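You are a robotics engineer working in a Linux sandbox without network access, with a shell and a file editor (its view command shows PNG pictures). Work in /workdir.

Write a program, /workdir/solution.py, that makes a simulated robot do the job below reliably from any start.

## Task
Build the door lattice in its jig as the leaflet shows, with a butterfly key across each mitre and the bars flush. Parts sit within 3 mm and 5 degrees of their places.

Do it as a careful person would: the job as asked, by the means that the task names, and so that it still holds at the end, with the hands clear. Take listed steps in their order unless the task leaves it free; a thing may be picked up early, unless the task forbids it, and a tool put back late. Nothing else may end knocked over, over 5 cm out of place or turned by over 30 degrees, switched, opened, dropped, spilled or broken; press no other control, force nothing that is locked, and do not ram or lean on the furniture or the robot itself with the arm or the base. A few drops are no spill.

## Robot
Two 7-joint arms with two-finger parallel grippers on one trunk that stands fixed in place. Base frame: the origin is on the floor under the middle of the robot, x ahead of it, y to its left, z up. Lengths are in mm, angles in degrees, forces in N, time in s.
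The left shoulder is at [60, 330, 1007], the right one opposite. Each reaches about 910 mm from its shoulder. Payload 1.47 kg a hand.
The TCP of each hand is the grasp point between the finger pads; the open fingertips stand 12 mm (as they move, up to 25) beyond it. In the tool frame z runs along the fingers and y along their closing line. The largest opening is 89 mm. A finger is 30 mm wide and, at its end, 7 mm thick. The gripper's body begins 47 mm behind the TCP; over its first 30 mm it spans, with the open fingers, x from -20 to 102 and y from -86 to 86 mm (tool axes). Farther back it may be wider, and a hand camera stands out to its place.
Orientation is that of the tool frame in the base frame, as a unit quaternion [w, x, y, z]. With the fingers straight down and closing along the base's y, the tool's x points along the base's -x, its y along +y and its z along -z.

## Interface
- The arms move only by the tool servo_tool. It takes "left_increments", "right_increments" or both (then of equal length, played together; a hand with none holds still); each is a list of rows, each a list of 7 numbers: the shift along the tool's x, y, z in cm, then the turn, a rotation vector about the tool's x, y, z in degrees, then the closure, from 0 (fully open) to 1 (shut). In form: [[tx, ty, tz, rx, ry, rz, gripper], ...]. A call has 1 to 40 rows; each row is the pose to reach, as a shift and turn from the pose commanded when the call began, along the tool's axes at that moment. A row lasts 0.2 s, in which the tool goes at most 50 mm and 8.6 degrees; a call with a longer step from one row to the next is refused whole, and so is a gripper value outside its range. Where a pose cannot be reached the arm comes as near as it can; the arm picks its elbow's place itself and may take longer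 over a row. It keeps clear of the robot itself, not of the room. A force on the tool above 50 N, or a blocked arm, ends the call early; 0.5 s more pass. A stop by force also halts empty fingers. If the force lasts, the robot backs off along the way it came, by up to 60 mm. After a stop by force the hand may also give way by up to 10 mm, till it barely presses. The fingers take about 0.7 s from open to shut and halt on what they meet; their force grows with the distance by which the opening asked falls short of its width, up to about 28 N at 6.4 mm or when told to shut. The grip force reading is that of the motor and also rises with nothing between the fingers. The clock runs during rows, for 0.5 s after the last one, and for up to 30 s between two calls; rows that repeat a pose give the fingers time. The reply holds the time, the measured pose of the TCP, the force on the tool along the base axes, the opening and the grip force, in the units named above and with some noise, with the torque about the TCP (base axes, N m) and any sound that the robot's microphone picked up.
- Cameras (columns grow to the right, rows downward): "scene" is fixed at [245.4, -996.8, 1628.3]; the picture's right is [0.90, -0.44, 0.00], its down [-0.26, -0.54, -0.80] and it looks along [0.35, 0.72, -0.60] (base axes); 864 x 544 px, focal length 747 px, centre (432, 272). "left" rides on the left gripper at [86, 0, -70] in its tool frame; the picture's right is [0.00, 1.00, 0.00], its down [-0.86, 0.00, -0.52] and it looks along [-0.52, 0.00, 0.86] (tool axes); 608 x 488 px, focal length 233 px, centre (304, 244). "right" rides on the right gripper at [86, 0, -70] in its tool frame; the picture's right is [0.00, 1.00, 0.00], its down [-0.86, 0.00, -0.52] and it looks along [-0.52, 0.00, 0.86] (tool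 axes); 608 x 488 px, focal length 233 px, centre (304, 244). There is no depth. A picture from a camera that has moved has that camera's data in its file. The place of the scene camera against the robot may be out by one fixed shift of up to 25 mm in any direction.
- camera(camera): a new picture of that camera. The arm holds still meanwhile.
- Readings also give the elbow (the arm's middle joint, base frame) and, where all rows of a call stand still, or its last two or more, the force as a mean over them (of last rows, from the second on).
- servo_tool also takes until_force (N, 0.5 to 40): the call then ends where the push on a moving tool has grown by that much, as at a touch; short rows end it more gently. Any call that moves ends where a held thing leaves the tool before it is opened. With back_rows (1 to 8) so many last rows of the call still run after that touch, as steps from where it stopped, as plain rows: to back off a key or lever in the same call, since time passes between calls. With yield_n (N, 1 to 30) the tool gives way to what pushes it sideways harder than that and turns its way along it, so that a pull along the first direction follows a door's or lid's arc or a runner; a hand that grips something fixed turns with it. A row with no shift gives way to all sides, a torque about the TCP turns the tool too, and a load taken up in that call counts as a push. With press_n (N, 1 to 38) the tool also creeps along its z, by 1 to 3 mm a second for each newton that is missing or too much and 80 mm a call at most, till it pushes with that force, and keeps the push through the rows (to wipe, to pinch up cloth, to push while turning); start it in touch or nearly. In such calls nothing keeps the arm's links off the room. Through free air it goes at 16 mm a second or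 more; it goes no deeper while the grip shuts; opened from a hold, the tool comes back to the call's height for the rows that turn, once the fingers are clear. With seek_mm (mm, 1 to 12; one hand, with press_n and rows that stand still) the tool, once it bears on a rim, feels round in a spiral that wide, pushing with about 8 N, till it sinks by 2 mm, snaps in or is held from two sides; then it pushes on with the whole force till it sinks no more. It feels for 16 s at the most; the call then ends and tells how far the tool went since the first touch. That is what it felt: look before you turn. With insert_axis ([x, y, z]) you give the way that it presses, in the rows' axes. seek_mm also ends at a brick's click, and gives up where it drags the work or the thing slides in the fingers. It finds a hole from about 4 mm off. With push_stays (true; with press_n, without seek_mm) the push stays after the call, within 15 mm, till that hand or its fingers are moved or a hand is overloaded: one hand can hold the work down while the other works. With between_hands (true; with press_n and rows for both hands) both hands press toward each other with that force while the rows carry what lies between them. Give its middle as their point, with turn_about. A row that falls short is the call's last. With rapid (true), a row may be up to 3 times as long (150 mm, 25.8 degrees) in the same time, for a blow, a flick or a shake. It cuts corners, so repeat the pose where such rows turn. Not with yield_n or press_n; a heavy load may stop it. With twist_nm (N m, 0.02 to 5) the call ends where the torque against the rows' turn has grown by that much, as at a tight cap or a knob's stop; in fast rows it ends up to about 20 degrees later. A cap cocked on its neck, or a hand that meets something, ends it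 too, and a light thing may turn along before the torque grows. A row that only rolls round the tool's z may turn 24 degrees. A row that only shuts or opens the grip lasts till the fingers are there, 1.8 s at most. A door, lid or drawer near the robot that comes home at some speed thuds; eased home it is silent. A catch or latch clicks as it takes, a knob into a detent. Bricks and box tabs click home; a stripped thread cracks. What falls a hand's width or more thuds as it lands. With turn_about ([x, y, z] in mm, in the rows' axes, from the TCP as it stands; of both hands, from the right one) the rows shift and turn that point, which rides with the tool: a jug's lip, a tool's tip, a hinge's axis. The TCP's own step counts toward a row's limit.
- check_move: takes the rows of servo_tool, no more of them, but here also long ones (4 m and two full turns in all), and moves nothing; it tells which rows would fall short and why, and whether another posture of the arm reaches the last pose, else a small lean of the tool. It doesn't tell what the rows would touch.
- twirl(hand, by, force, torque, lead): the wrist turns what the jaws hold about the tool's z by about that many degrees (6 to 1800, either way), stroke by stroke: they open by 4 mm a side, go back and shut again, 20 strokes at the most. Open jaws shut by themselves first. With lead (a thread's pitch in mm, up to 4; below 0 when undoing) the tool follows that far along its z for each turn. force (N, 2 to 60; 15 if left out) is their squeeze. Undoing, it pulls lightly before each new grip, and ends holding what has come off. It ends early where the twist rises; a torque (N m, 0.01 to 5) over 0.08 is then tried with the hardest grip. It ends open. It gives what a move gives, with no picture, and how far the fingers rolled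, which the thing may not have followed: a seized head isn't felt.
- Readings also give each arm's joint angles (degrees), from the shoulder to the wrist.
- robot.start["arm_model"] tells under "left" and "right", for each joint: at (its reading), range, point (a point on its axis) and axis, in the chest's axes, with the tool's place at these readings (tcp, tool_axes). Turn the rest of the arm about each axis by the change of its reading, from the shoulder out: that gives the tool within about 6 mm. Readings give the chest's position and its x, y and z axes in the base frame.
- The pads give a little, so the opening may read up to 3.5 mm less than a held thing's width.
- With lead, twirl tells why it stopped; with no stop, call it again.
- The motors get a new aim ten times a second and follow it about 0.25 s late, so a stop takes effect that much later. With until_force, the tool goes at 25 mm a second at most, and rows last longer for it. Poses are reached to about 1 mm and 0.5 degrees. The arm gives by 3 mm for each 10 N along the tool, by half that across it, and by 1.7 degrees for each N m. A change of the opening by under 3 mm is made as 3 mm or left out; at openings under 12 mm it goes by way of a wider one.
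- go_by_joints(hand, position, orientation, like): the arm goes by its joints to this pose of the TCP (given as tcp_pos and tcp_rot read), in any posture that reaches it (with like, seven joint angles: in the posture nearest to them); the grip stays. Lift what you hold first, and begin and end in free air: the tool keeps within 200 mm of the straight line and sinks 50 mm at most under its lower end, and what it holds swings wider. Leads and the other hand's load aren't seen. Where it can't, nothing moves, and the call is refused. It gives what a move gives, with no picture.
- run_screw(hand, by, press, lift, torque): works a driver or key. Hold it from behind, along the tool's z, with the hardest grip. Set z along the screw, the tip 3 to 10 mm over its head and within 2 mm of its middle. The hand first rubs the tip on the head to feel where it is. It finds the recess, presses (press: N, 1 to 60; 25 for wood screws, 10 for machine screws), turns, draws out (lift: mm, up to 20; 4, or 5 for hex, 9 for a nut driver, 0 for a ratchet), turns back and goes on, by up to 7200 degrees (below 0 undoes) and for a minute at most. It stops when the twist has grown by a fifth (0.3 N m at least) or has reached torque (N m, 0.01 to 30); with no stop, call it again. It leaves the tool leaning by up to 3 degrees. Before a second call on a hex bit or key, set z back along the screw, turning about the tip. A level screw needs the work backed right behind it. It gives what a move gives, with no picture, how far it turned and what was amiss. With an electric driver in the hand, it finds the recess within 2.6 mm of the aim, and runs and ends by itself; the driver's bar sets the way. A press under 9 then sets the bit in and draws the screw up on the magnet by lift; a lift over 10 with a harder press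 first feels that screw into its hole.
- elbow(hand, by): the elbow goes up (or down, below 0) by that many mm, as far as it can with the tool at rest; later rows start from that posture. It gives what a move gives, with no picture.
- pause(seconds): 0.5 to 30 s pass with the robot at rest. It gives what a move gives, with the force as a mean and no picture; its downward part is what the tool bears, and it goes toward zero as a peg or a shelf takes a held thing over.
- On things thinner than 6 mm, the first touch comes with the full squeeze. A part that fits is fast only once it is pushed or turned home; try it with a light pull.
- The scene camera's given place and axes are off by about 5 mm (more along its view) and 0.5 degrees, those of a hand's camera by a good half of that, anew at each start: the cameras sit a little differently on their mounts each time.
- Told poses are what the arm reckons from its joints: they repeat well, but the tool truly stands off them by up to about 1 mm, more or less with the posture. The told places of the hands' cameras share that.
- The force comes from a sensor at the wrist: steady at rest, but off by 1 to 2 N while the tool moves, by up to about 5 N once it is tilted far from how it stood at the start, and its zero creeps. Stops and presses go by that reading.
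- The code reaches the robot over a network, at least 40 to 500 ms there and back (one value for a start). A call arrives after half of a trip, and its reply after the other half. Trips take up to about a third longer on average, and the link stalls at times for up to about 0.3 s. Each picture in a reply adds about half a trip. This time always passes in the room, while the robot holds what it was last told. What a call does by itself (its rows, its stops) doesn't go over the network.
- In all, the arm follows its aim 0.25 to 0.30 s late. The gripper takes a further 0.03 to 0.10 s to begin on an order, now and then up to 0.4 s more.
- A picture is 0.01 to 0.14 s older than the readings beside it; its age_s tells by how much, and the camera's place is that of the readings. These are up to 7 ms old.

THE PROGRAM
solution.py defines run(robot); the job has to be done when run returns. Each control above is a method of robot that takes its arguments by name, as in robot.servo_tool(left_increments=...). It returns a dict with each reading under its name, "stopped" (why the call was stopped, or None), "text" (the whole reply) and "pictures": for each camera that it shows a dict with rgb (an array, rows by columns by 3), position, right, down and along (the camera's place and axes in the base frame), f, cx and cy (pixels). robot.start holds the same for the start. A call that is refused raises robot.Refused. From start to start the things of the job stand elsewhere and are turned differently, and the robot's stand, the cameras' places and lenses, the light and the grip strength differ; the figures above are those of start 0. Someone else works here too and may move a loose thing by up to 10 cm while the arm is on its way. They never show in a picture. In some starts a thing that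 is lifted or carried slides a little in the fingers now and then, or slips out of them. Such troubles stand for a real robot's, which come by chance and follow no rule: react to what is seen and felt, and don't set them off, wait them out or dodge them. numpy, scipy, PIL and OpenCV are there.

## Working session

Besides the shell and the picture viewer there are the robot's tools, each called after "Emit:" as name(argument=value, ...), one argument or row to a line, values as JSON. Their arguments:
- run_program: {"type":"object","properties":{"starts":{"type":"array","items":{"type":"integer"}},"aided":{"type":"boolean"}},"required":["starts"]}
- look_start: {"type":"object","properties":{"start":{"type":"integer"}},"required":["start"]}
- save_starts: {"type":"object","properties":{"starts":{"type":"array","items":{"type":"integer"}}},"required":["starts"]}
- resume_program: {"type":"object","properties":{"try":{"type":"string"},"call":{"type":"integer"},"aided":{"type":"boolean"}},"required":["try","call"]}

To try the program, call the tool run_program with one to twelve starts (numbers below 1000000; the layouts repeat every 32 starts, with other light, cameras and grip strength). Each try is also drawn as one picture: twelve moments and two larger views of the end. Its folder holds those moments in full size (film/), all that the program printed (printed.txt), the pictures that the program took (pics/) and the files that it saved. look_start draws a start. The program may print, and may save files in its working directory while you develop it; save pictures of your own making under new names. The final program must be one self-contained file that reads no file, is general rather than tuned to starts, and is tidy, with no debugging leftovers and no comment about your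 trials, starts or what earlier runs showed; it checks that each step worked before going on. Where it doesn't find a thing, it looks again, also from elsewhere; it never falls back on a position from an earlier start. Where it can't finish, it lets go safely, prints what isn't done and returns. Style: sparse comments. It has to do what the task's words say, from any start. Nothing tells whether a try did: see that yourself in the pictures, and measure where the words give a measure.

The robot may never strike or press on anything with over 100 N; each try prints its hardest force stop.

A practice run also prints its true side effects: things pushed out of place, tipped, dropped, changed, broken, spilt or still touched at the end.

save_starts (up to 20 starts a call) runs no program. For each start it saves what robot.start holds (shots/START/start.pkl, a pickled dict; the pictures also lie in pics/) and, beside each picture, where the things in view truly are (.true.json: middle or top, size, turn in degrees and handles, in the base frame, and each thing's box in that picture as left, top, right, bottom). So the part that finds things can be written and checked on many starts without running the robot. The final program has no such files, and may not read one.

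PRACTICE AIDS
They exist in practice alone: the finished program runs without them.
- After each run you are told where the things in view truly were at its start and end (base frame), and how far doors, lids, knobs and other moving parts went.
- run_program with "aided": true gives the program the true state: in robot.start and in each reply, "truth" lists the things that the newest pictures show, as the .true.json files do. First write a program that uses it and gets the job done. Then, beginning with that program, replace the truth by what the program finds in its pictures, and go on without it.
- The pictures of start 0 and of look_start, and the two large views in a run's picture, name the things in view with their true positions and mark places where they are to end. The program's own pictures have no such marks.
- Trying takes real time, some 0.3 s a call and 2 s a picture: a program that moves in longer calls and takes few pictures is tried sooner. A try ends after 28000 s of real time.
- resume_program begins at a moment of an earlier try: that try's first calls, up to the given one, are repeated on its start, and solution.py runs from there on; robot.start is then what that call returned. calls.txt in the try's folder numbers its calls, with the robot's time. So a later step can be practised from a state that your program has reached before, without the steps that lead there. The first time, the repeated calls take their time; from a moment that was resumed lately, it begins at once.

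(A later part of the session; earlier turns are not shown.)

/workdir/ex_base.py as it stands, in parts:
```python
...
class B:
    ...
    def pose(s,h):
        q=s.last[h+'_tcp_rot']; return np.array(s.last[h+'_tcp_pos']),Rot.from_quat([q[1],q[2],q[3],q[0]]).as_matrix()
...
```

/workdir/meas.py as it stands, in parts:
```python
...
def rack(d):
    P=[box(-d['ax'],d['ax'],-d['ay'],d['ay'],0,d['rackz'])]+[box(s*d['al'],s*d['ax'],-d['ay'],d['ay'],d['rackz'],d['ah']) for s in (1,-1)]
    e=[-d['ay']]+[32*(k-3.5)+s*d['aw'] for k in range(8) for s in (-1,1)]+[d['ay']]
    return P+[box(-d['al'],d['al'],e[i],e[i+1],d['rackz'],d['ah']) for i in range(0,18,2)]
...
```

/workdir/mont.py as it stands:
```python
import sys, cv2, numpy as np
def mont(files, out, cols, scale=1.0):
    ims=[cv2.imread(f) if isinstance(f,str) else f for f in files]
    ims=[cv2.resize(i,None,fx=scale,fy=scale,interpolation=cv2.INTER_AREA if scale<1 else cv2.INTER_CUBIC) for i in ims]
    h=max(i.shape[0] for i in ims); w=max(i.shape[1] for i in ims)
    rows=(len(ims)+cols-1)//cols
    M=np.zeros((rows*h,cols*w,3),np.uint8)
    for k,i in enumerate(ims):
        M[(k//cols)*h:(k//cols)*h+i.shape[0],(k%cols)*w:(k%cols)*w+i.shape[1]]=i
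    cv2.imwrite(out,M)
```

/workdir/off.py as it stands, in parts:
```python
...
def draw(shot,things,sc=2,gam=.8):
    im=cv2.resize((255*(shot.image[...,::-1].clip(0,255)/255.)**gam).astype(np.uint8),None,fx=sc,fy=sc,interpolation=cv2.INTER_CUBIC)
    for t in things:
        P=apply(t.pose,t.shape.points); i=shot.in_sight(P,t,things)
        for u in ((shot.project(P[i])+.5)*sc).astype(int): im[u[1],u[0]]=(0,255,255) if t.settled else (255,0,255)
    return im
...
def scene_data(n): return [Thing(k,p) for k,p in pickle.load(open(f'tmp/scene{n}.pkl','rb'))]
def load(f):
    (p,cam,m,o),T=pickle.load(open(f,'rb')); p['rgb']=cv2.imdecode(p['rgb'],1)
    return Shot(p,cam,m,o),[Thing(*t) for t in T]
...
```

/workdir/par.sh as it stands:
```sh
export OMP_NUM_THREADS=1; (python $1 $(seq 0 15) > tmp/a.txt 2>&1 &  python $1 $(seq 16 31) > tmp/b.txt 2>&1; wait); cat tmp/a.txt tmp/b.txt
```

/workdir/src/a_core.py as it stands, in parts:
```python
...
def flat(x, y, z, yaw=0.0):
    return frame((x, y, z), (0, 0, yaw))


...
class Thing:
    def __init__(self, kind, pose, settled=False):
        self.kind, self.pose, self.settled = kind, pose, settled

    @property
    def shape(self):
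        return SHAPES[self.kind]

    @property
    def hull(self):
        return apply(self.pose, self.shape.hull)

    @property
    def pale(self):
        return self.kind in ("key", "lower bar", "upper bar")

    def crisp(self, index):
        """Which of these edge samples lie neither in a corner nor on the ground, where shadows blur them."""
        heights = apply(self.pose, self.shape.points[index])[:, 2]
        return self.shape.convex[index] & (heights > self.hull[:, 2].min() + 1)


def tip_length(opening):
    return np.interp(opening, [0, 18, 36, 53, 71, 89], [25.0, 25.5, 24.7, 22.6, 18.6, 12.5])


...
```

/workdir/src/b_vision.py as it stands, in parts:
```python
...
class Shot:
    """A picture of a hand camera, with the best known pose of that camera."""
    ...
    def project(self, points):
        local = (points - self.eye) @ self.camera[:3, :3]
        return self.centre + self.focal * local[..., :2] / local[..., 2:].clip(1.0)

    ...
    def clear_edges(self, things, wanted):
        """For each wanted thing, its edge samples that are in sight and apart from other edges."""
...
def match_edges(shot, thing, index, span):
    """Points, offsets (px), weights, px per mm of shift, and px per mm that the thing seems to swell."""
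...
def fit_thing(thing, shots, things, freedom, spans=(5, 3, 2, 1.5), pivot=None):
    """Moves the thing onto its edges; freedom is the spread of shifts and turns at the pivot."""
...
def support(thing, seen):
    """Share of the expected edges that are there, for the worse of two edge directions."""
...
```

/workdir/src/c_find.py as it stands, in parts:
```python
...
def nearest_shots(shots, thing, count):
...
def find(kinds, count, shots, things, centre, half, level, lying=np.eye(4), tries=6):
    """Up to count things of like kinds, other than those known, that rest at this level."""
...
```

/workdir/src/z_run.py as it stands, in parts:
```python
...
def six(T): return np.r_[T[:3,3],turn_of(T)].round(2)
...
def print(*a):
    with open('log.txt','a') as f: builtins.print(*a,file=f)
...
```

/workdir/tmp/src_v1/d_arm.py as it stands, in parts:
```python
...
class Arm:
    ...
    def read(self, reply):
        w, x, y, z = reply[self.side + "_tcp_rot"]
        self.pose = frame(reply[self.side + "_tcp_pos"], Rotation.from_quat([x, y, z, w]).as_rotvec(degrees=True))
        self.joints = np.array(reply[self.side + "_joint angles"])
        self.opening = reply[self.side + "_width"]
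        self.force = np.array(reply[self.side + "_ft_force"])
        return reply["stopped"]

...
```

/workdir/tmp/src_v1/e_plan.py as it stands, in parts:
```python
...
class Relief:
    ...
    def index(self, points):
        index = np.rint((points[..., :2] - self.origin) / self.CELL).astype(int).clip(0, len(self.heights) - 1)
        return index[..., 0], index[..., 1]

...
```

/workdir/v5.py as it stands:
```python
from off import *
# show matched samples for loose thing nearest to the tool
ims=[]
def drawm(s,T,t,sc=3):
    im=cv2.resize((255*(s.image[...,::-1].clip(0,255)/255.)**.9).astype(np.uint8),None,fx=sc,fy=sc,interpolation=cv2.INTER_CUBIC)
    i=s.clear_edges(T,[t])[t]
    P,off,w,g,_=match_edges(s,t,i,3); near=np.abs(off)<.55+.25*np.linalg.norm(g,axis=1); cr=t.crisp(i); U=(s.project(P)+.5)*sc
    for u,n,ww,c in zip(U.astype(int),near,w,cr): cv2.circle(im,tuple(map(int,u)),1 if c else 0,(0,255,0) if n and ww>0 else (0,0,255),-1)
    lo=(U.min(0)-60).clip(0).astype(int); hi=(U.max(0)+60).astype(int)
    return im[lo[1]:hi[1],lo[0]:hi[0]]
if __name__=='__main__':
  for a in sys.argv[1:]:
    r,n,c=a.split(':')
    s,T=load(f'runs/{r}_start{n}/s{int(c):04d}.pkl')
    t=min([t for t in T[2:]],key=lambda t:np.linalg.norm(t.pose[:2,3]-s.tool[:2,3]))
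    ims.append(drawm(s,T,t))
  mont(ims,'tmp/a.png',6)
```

```bash
cd /workdir && cat runs/01[789]*/log.txt | grep -v '^mount 7' | cut -c1-200; cat runs/01[789]*/log.txt | grep '^mount' | sed 's/.*rms//' | tr -d '[]' | awk '{m=0; for(i=1;i<=NF;i++) if($i>m) m=$i; print m}' | sort -n | tail -5; cat >> off.py <<'E'
def unpack(d):
    p,cam,m,o=d; p=dict(p); p['rgb']=cv2.imdecode(p['rgb'],1); return Shot(p,cam,m,o)
def tour2(n):
    J,D=pickle.load(open(sorted(glob.glob(f'runs/*_start{n}/tour2.pkl'))[-1],'rb'))
    return Thing('jig',J,True),[unpack(d) for d in D]
E
cat > t1.py <<'E'
from off import *
BARS=['lower bar','upper bar']
def scene(n):
    jig,S=tour2(n+32); t=time.time(); J=jig.pose[:2,3]; z=jig.pose[2,3]; jig.support=1
    T=[jig]
    T+=find(['rack'],1,S,T,J+(0,-300),(300,300),z)
    T+=find(['rail'],4,S,T,J+(60,0),(305,600),z)
    T+=find(BARS,8,S,T,T[1].pose[:2,3],(115,130),z+5,tries=0)
    if len(T)<14: T+=find(BARS,14-len(T),S,T,J+(60,0),(305,600),z)
    T+=find(['key'],4,S,T,J+(60,0),(305,600),z)
    return S,T,time.time()-t
if __name__=='__main__':
  for n in map(int,sys.argv[1:]):
    S,T,t=scene(n); pickle.dump([(t.kind,t.pose) for t in T],open(f'tmp/scene{n}.pkl','wb'))
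    print(n,f'{t:.1f}s',len(T),' '.join(j.kind[:3]+'/'.join(str(int(100*v)) for v in j.support.reshape(-1,2).max(1)) for j in T[1:]))
E
sh par.sh t1.py
```

```text
1
1
1
1
1
1
1
1
1
1
1
1
1
1
1
1
1
1
1
1
1
1
1
1
1
1
1
1
1
1
1
1
2.77
2.78
2.94
3.12
3.29
  reject ['lower bar', 'upper bar'] [ 745.29 -306.14  745.74] [0.31 0.39 0.5  0.54]
  reject ['lower bar', 'upper bar'] [ 745.29 -338.64  745.74] [0.17 0.32 0.6  0.53]
  reject ['lower bar', 'upper bar'] [496.46 482.62 740.74] [0.41 0.28 0.27 0.04]
0 5.6s 17 rac80 rai100 rai100 rai98 rai98 upp48/70 upp41/100 low67/56 low91/88 low98/99 low97/94 upp28/71 key100 key100 key100 key100
1 4.1s 18 rac74 rai100 rai100 rai100 rai98 upp57/100 upp41/100 upp36/100 upp56/100 low85/41 low95/85 low100/85 low100/91 key100 key100 key100 key100
2 3.4s 18 rac77 rai100 rai100 rai100 rai100 upp35/100 upp38/67 upp39/75 upp38/63 low97/98 low91/51 low96/42 low88/56 key100 key100 key100 key100
  reject ['lower bar', 'upper bar'] [ 696.04 -321.89  744.8 ] [0.3  0.3  0.5  0.52]
  reject ['lower bar', 'upper bar'] [ 693.54 -354.39  744.8 ] [0.29 0.38 0.48 0.5 ]
3 5.5s 16 rac81 rai100 rai100 rai100 rai100 upp35/100 upp30/100 low95/99 low80/65 low72/52 low96/88 key100 key100 key98 key100
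  reject ['lower bar', 'upper bar'] [ 744.75 -354.15  744.64] [0.24 0.28 0.62 0.58]
4 4.3s 18 rac76 rai100 rai100 rai99 rai98 upp31/100 upp35/65 upp17/100 low85/45 low100/100 low96/87 low87/73 upp27/64 key100 key100 key100 key100
  reject ['lower bar', 'upper bar'] [ 645.82 -372.02  745.69] [0.27 0.53 0.55 0.61]
  reject ['lower bar', 'upper bar'] [ 538.32 -342.02  745.69] [0.41 0.29 0.33 0.24]
  reject ['lower bar', 'upper bar'] [ 648.48 -372.47  740.69] [0.29 0.5  0.28 0.28]
  reject ['lower bar', 'upper bar'] [ 395.98 -357.47  740.69] [0.48 0.54 0.15 0.37]
5 5.0s 18 rac78 rai99 rai99 rai100 rai97 upp54/78 upp42/100 upp44/65 low95/95 low76/50 low100/88 low97/97 low71/43 key100 key94 key100 key100
  reject ['lower bar', 'upper bar'] [ 743.23 -423.83  745.65] [0.31 0.27 0.36 0.57]
  reject ['lower bar', 'upper bar'] [ 745.73 -391.33  745.65] [0.38 0.39 0.61 0.47]
  reject ['lower bar', 'upper bar'] [ 744.26 -425.12  740.65] [0.37 0.38 0.59 0.33]
6 5.6s 16 rac73 rai100 rai100 rai100 rai98 upp46/100 upp52/95 low69/59 low100/75 low81/55 low96/88 key100 key100 key100 key100
7 4.3s 18 rac73 rai100 rai97 rai99 rai91 upp48/100 upp50/90 upp50/95 upp32/100 low96/85 low100/77 low100/100 low94/62 key100 key100 key100 key97
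  reject ['lower bar', 'upper bar'] [ 695.76 -323.91  744.72] [0.29 0.24 0.48 0.46]
8 4.0s 18 rac68 rai100 rai100 rai100 rai97 upp36/76 upp28/88 upp28/100 low65/38 low83/48 low100/100 low96/88 upp16/67 key100 key100 key100 key97
  reject ['key'] [388.04 668.53 740.21] [0.4 0. ]
  reject ['key'] [388.04 636.03 740.21] [0.48 0.  ]
9 4.4s 18 rac74 rai100 rai99 rai100 rai100 upp26/100 upp38/92 upp38/65 upp48/79 low97/99 low100/80 low92/62 low100/75 key100 key100 key100 key100
10 4.1s 18 rac84 rai100 rai98 rai100 rai99 upp37/79 upp35/66 upp33/65 upp32/100 low76/53 low96/93 low97/100 low100/100 key100 key100 key100 key100
11 3.4s 18 rac75 rai100 rai100 rai100 rai100 upp36/77 upp36/62 upp26/100 upp35/69 low98/100 low80/61 low93/90 low81/41 key100 key100 key100 key100
12 3.3s 18 rac79 rai98 rai97 rai100 rai100 upp43/100 upp42/100 upp44/69 upp47/90 low99/99 low73/46 low83/62 low92/86 key100 key100 key100 key100
13 4.2s 18 rac73 rai99 rai98 rai86 rai96 upp37/100 upp48/95 upp49/100 upp57/100 low97/81 low100/100 low100/80 low91/71 key100 key100 key100 key91
  reject ['lower bar', 'upper bar'] [ 695.95 -422.34  745.27] [0.26 0.3  0.48 0.53]
  reject ['lower bar', 'upper bar'] [445.87  30.05 740.27] [0.28 0.43 0.14 0.19]
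  reject ['lower bar', 'upper bar'] [445.87 172.55 740.27] [0.58 0.48 0.16 0.12]
14 5.5s 17 rac88 rai100 rai100 rai100 rai99 upp37/67 upp30/100 upp47/72 low93/89 low74/45 low88/55 low100/83 key100 key100 key96 key94
  reject ['lower bar', 'upper bar'] [ 704.32 -340.89  744.84] [0.41 0.19 0.14 0.24]
15 4.3s 18 rac70 rai100 rai98 rai100 rai97 upp64/92 upp55/100 upp45/67 upp50/88 low90/90 low92/97 low96/63 low100/100 key100 key100 key100 key100
  reject ['lower bar', 'upper bar'] [ 746.02 -386.26  745.87] [0.26 0.25 0.57 0.5 ]
  reject ['lower bar', 'upper bar'] [ 743.52 -353.76  745.87] [0.15 0.29 0.5  0.47]
  reject ['lower bar', 'upper bar'] [ 743.52 -321.26  745.87] [0.33 0.41 0.54 0.57]
  reject ['lower bar', 'upper bar'] [ 747.98 -387.04  740.87] [0.24 0.14 0.5  0.4 ]
  reject ['key'] [ 830.48 -387.04  740.87] [0.28 0.45]
  reject ['key'] [ 660.48 -354.54  740.87] [0.43 0.39]
16 6.4s 16 rac76 rai100 rai99 rai100 rai99 upp26/86 low75/52 low77/63 low88/84 low100/100 upp21/67 upp30/80 key100 key100 key100
17 3.6s 18 rac70 rai100 rai100 rai100 rai100 upp52/100 upp50/68 upp53/88 upp48/68 low97/95 low85/54 low85/40 low88/56 key100 key100 key100 key100
18 4.4s 18 rac85 rai100 rai98 rai95 rai98 upp33/97 upp40/86 upp43/80 upp56/89 low100/100 low90/56 low95/77 low100/92 key100 key100 key100 key100
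  reject ['lower bar', 'upper bar'] [ 695.9  -372.79  745.03] [0.24 0.29 0.48 0.48]
  reject ['lower bar', 'upper bar'] [445.62 224.73 740.03] [0.38 0.4  0.37 0.52]
19 5.4s 17 rac73 rai100 rai100 rai96 rai100 upp37/80 upp28/62 upp34/88 low88/56 low97/98 low96/91 low67/48 key100 key100 key100 key100
20 4.2s 18 rac74 rai100 rai98 rai100 rai100 upp56/100 upp43/100 upp60/94 upp43/100 low89/84 low100/67 low100/100 low94/56 key100 key100 key100 key100
21 4.4s 18 rac74 rai100 rai100 rai98 rai98 upp41/80 upp52/74 upp28/100 upp54/96 low96/84 low98/100 low100/85 low94/55 key100 key100 key100 key100
22 4.3s 18 rac80 rai100 rai100 rai100 rai95 upp39/100 upp37/100 upp48/70 upp50/81 low80/39 low97/99 low100/75 low100/98 key100 key97 key100 key100
23 4.3s 18 rac85 rai89 rai97 rai100 rai99 upp52/69 upp36/92 upp47/73 upp37/100 low89/75 low82/59 low100/100 low98/86 key100 key100 key100 key100
  reject ['lower bar', 'upper bar'] [ 747.22 -372.37  744.67] [0.42 0.37 0.46 0.47]
  reject ['lower bar', 'upper bar'] [ 748.33 -374.8   739.67] [0.29 0.24 0.33 0.43]
  reject ['lower bar', 'upper bar'] [ 495.83 -219.8   739.67] [0.22 0.59 0.36 0.45]
24 5.6s 17 rac78 rai99 rai100 rai100 rai100 upp52/83 upp44/100 upp44/79 low81/52 low81/91 low97/97 low94/71 key100 key100 key100 key100
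  reject ['lower bar', 'upper bar'] [ 647.69 -303.7   744.85] [0.27 0.57 0.45 0.62]
  reject ['lower bar', 'upper bar'] [ 648.2  -304.83  739.85] [0.12 0.36 0.4  0.55]
  reject ['lower bar', 'upper bar'] [ 395.7  -297.33  739.85] [0.19 0.43 0.21 0.15]
  reject ['lower bar', 'upper bar'] [395.7  137.67 739.85] [0.29 0.1  0.53 0.04]
25 5.6s 17 rac79 rai100 rai100 rai100 rai100 upp36/67 upp32/100 upp33/67 low67/50 low93/80 low98/96 low97/100 key100 key100 key98 key100
26 4.7s 18 rac88 rai100 rai100 rai100 rai97 upp39/100 upp53/77 upp39/100 upp56/83 low90/92 low85/47 low100/94 low98/85 key100 key100 key100 key91
  reject ['lower bar', 'upper bar'] [ 539.   -293.56  744.65] [0.21 0.35 0.45 0.36]
27 4.9s 18 rac82 rai100 rai100 rai99 rai95 upp38/100 upp34/100 upp56/83 upp40/100 low100/100 low100/98 low100/100 low100/88 key100 key100 key100 key100
  reject ['lower bar', 'upper bar'] [ 745.9  -274.    745.83] [0.29 0.44 0.5  0.53]
  reject ['lower bar', 'upper bar'] [496.35 156.59 740.83] [0.42 0.15 0.2  0.28]
  reject ['lower bar', 'upper bar'] [ 513.85 -108.41  740.83] [0.36 0.3  0.43 0.48]
28 5.3s 17 rac84 rai100 rai100 rai98 rai99 upp47/68 upp41/80 upp33/75 low93/64 low76/56 low74/68 low88/78 key100 key91 key89 key100
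29 4.3s 18 rac84 rai100 rai100 rai100 rai100 upp33/100 upp33/66 upp41/75 upp39/79 low88/71 low98/52 low100/99 low98/79 key100 key100 key100 key100
  reject ['lower bar', 'upper bar'] [ 746.1  -354.61  745.29] [0.33 0.29 0.52 0.58]
  reject ['lower bar', 'upper bar'] [ 746.1  -322.11  745.29] [0.24 0.42 0.45 0.61]
30 5.9s 16 rac79 rai97 rai100 rai100 rai98 upp28/100 upp28/88 low98/89 low97/99 low80/41 low70/43 key100 key100 key100 key84
  reject ['lower bar', 'upper bar'] [ 646.33 -305.41  745.11] [0.25 0.35 0.39 0.52]
  reject ['lower bar', 'upper bar'] [ 646.33 -272.91  745.11] [0.24 0.26 0.56 0.46]
  reject ['lower bar', 'upper bar'] [ 648.19 -273.48  740.11] [0.12 0.21 0.57 0.42]
31 5.7s 16 rac85 rai100 rai100 rai98 rai100 upp38/100 upp31/100 low96/92 low100/100 low77/33 low100/90 key100 key100 key100 key100
```

```bash
cd /workdir && cat > t6.py <<'E'
from v5 import *
ims=[]
for n in (3,16):
    jig,S=tour2(n+32); T=scene_data(n); rack=T[1]
    T=[t for t in T if 'bar' not in t.kind]
    B=[Thing('lower bar' if k>3 else 'upper bar',rack.pose@flat(0,32*(k-3.5),5)) for k in range(8)]
    T+=B
    for s in nearest_shots(S,B[2],2):
        sh=[fit_thing(b,[s],T,(9,9,.3,0,0,9),(4,3,2,1.5)) for b in B]; print(np.round(sh,2))
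        sc=3
        im=cv2.resize((255*(s.image[...,::-1].clip(0,255)/255.)**.9).astype(np.uint8),None,fx=sc,fy=sc,interpolation=cv2.INTER_CUBIC); UU=[]
        for t in B:
            i=s.clear_edges(T,[t])[t]
            if not len(i): continue
            P,off,w,g,_=match_edges(s,t,i,3); near=np.abs(off)<.55+.25*np.linalg.norm(g,axis=1); cr=t.crisp(i); U=(s.project(P)+.5)*sc; UU+=list(U)
            for u,nn,ww,c in zip(U.astype(int),near,w,cr):
                if c: cv2.circle(im,tuple(map(int,u)),0 if nn and ww>0 else 1,(0,255,0) if nn and ww>0 else (0,0,255),-1)
        U=np.array(UU); lo=(U.min(0)-30).clip(0).astype(int); hi=(U.max(0)+30).astype(int)
        ims.append(im[lo[1]:hi[1],lo[0]:hi[0]])
mont(ims,'tmp/a.png',2)
E
python t6.py
```

```text
[0.54 0.56 0.5  1.   0.95 0.96 0.67 0.8 ]
[1.   0.48 0.52 0.58 0.7  0.83 0.84 0.83]
[0.5  0.47 0.54 0.86 1.   0.88 0.72 0.85]
[1.   0.59 0.67 0.64 0.74 0.82 0.88 0.58]
```

View /workdir/tmp/a.png

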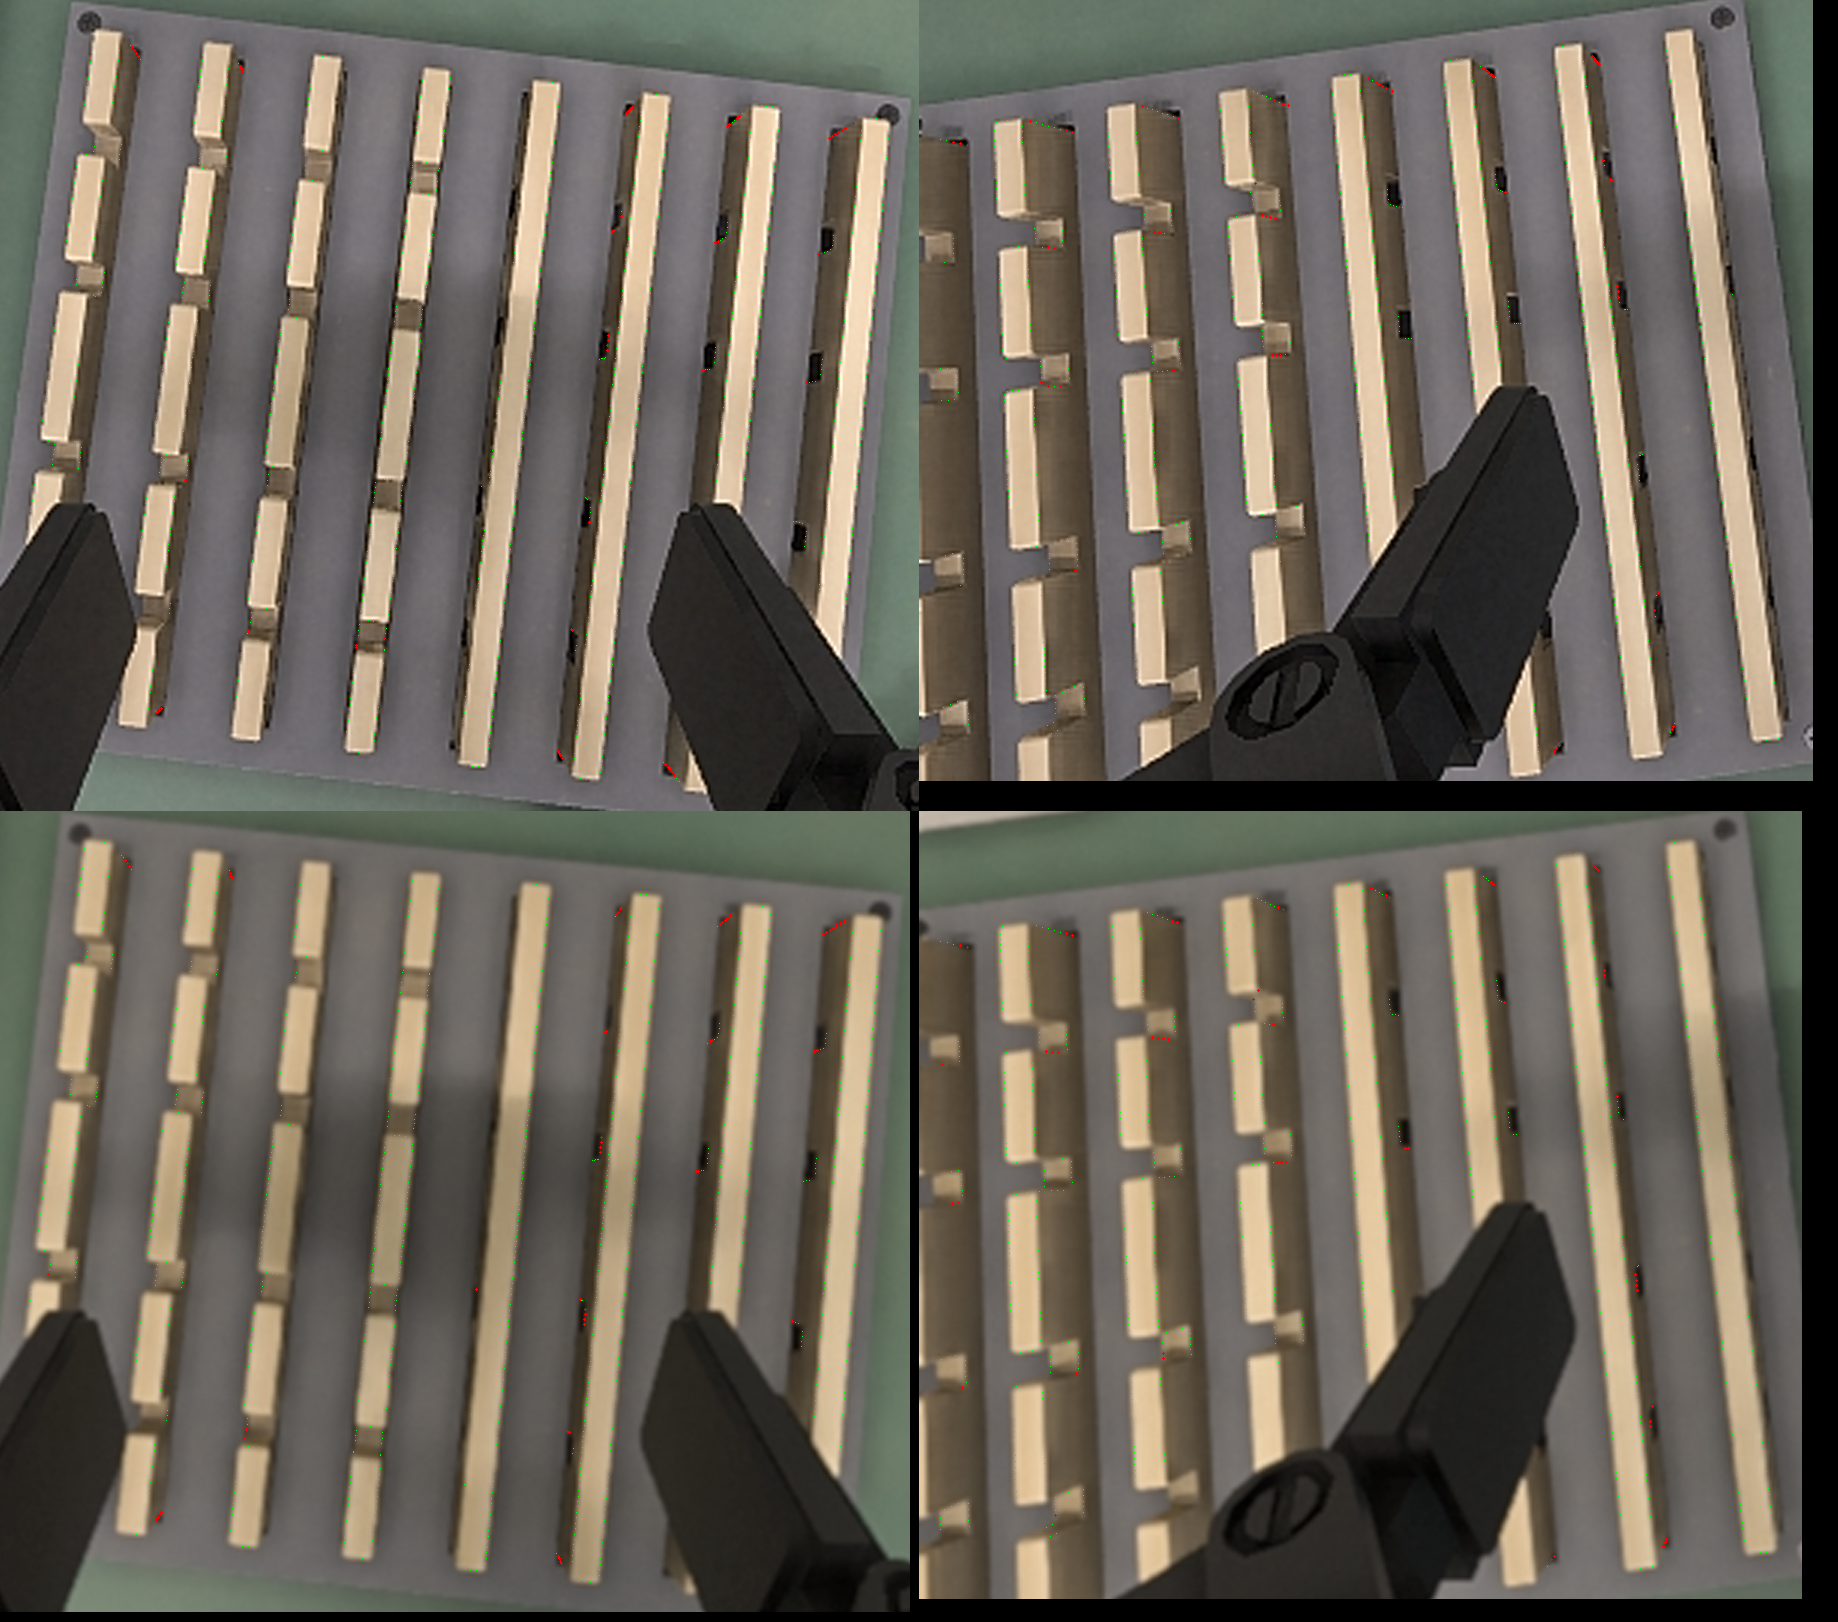

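```bash
cd /workdir && python - <<'E'
p='src/a_core.py'; s=open(p).read()
a=s.index("    def crisp(self, index):"); b=s.index("def tip_length")
s=s[:a]+'''    @property
    def up(self):
        """The thing's own axis that points up most nearly."""
        rise = self.pose[2, :3]
        return np.sign(rise) * (np.arange(3) == np.abs(rise).argmax())

    def crisp(self, index):
        """Which of these edge samples lie neither in a corner nor low down, where shadows blur them."""
        levels = self.shape.hull @ self.up
        floor = levels.max() - 3.5 if self.pale else levels.min() + 1
        return self.shape.convex[index] & (self.shape.points[index] @ self.up > floor)


'''+s[b:]
open(p,'w').write(s)
E
sh par.sh t1.py
```

```text
0 4.4s 18 rac80 rai100 rai100 rai98 rai98 upp55/100 upp23/100 upp56/100 upp33/100 low100/93 low100/90 low100/99 low100/94 key100 key100 key100 key100
1 4.4s 18 rac74 rai100 rai100 rai100 rai98 upp50/100 upp38/100 upp38/100 upp38/100 low100/90 low100/94 low100/85 low100/91 key100 key100 key100 key100
2 3.7s 18 rac77 rai100 rai100 rai100 rai100 upp31/100 upp44/100 upp41/100 upp54/100 low100/98 low100/91 low100/91 low100/91 key100 key100 key100 key100
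3 3.7s 18 rac81 rai100 rai100 rai100 rai100 upp40/100 upp43/100 upp38/100 upp33/100 low100/99 low100/93 low100/92 low100/88 key100 key100 key100 key100
4 3.5s 18 rac76 rai100 rai100 rai99 rai98 upp30/100 upp43/100 upp25/100 upp38/100 low100/90 low100/100 low100/88 low100/93 key100 key100 key100 key100
5 4.1s 18 rac78 rai99 rai99 rai100 rai96 upp46/100 upp38/100 upp60/86 upp50/100 low93/98 low100/93 low100/96 low100/96 key100 key100 key100 key100
6 3.5s 18 rac73 rai100 rai100 rai100 rai98 upp48/100 upp62/100 upp50/100 upp48/100 low100/75 low100/94 low83/90 low100/88 key100 key100 key100 key100
7 4.3s 18 rac73 rai100 rai97 rai99 rai91 upp33/100 upp40/100 upp53/100 upp32/100 low100/88 low100/93 low100/100 low100/90 key100 key100 key100 key100
8 3.5s 18 rac68 rai100 rai100 rai100 rai97 upp38/100 upp33/100 upp43/100 upp30/100 low100/92 low100/93 low100/100 low100/88 key100 key100 key100 key100
  reject ['lower bar', 'upper bar'] [395.54 578.53 740.21] [0.24 0.27 0.33 0.5 ]
  reject ['key'] [388.04 668.53 740.21] [0.41 0.  ]
  reject ['key'] [388.04 636.03 740.21] [0.48 0.  ]
9 4.7s 18 rac74 rai100 rai99 rai100 rai100 upp28/100 upp39/100 upp33/100 upp55/100 low100/99 low100/91 low100/93 low100/91 key100 key100 key100 key100
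10 4.3s 18 rac84 rai100 rai98 rai100 rai99 upp41/100 upp55/100 upp33/100 upp31/100 low100/89 low100/93 low100/100 low100/100 key100 key100 key100 key100
11 3.6s 18 rac75 rai100 rai100 rai100 rai100 upp42/100 upp35/100 upp28/100 upp35/100 low100/100 low100/90 low100/90 low100/94 key100 key100 key100 key100
12 3.7s 18 rac79 rai98 rai97 rai100 rai100 upp42/100 upp53/100 upp60/100 upp45/100 low100/99 low100/92 low100/90 low95/88 key100 key100 key100 key100
13 4.5s 18 rac73 rai99 rai98 rai86 rai96 upp40/100 upp33/100 upp28/100 upp55/100 low100/93 low100/100 low100/90 low100/96 key100 key100 key100 key100
14 4.1s 18 rac88 rai100 rai100 rai100 rai99 upp45/100 upp42/100 upp30/100 upp43/100 low100/89 low100/94 low100/93 low100/87 key100 key100 key100 key100
15 4.1s 18 rac70 rai100 rai98 rai100 rai97 upp59/100 upp60/100 upp42/100 upp60/100 low96/90 low94/100 low100/92 low100/100 key100 key100 key100 key100
16 3.6s 18 rac76 rai100 rai99 rai100 rai99 upp31/100 upp38/100 upp31/100 upp33/100 low100/90 low100/96 low100/88 low100/100 key100 key100 key100 key100
17 3.7s 18 rac70 rai100 rai100 rai100 rai100 upp54/100 upp57/100 upp50/100 upp67/100 low97/95 low100/91 low100/92 low100/88 key100 key100 key100 key100
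18 4.4s 18 rac85 rai100 rai98 rai95 rai98 upp36/100 upp30/100 upp39/100 upp42/100 low100/100 low100/87 low100/91 low100/91 key100 key100 key100 key100
19 3.7s 18 rac73 rai100 rai100 rai96 rai100 upp36/100 upp40/100 upp33/100 upp33/100 low100/94 low100/98 low96/91 low100/91 key100 key100 key100 key100
20 4.3s 18 rac74 rai100 rai98 rai100 rai100 upp55/100 upp41/100 upp33/100 upp28/100 low100/90 low100/92 low100/100 low95/91 key100 key100 key100 key100
21 4.0s 18 rac74 rai100 rai100 rai98 rai98 upp33/100 upp43/100 upp33/100 upp38/100 low100/94 low100/100 low100/89 low100/90 key100 key100 key100 key100
22 4.1s 18 rac80 rai100 rai100 rai100 rai95 upp38/100 upp36/100 upp64/100 upp43/100 low100/92 low100/99 low100/90 low100/98 key100 key100 key100 key100
23 4.1s 18 rac85 rai89 rai97 rai100 rai99 upp60/100 upp42/100 upp64/100 upp36/100 low96/91 low100/89 low100/100 low100/90 key100 key100 key100 key100
  reject ['lower bar', 'upper bar'] [ 639.72 -342.37  744.67] [0.18 0.35 0.25 0.48]
24 4.1s 18 rac78 rai99 rai100 rai100 rai100 upp59/100 upp48/100 upp60/100 upp47/100 low100/92 low92/91 low100/98 low100/90 key100 key100 key100 key100
25 4.3s 18 rac79 rai100 rai100 rai100 rai100 upp36/100 upp55/100 upp31/100 upp38/100 low100/91 low96/93 low100/96 low100/100 key100 key100 key100 key100
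26 4.5s 18 rac88 rai100 rai100 rai100 rai97 upp50/100 upp43/100 upp38/100 upp38/100 low96/92 low100/93 low100/94 low100/94 key100 key100 key100 key100
27 4.9s 18 rac82 rai100 rai100 rai99 rai95 upp30/100 upp33/100 upp38/100 upp38/100 low100/100 low100/98 low100/100 low100/88 key100 key100 key100 key100
28 3.6s 18 rac84 rai100 rai100 rai98 rai99 upp64/100 upp43/100 upp50/100 upp38/100 low100/91 low100/90 low95/86 upp14/75 key100 key100 key100 key100
29 4.5s 18 rac84 rai100 rai100 rai100 rai100 upp35/100 upp50/100 upp50/100 upp43/100 low100/89 low100/91 low100/99 low100/91 key100 key100 key100 key100
30 3.5s 18 rac79 rai97 rai100 rai100 rai98 upp32/100 upp30/100 upp39/100 upp55/100 low100/89 low100/99 low100/96 low100/88 key100 key100 key100 key100
31 4.0s 18 rac85 rai100 rai100 rai98 rai100 upp38/100 upp33/100 upp46/100 upp50/100 low100/91 low100/100 low100/91 low100/90 key100 key100 key100 key100
```

```bash
cd /workdir && cat > t6.py <<'E'
from v5 import *
ims=[]
for n,k in ((28,13),(6,12)):
    jig,S=tour2(n+32); T=scene_data(n); t=T[k]; print(six(t.pose))
    for s in nearest_shots(S,t,3): ims.append(draw(s,T,1))
mont(ims,'tmp/a.png',3)
E
python t6.py
```

```text
[ 639.81 -338.52  745.83   -0.     -0.      0.15]
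[ 745.42 -294.81  745.63   -0.      0.      0.08]
```

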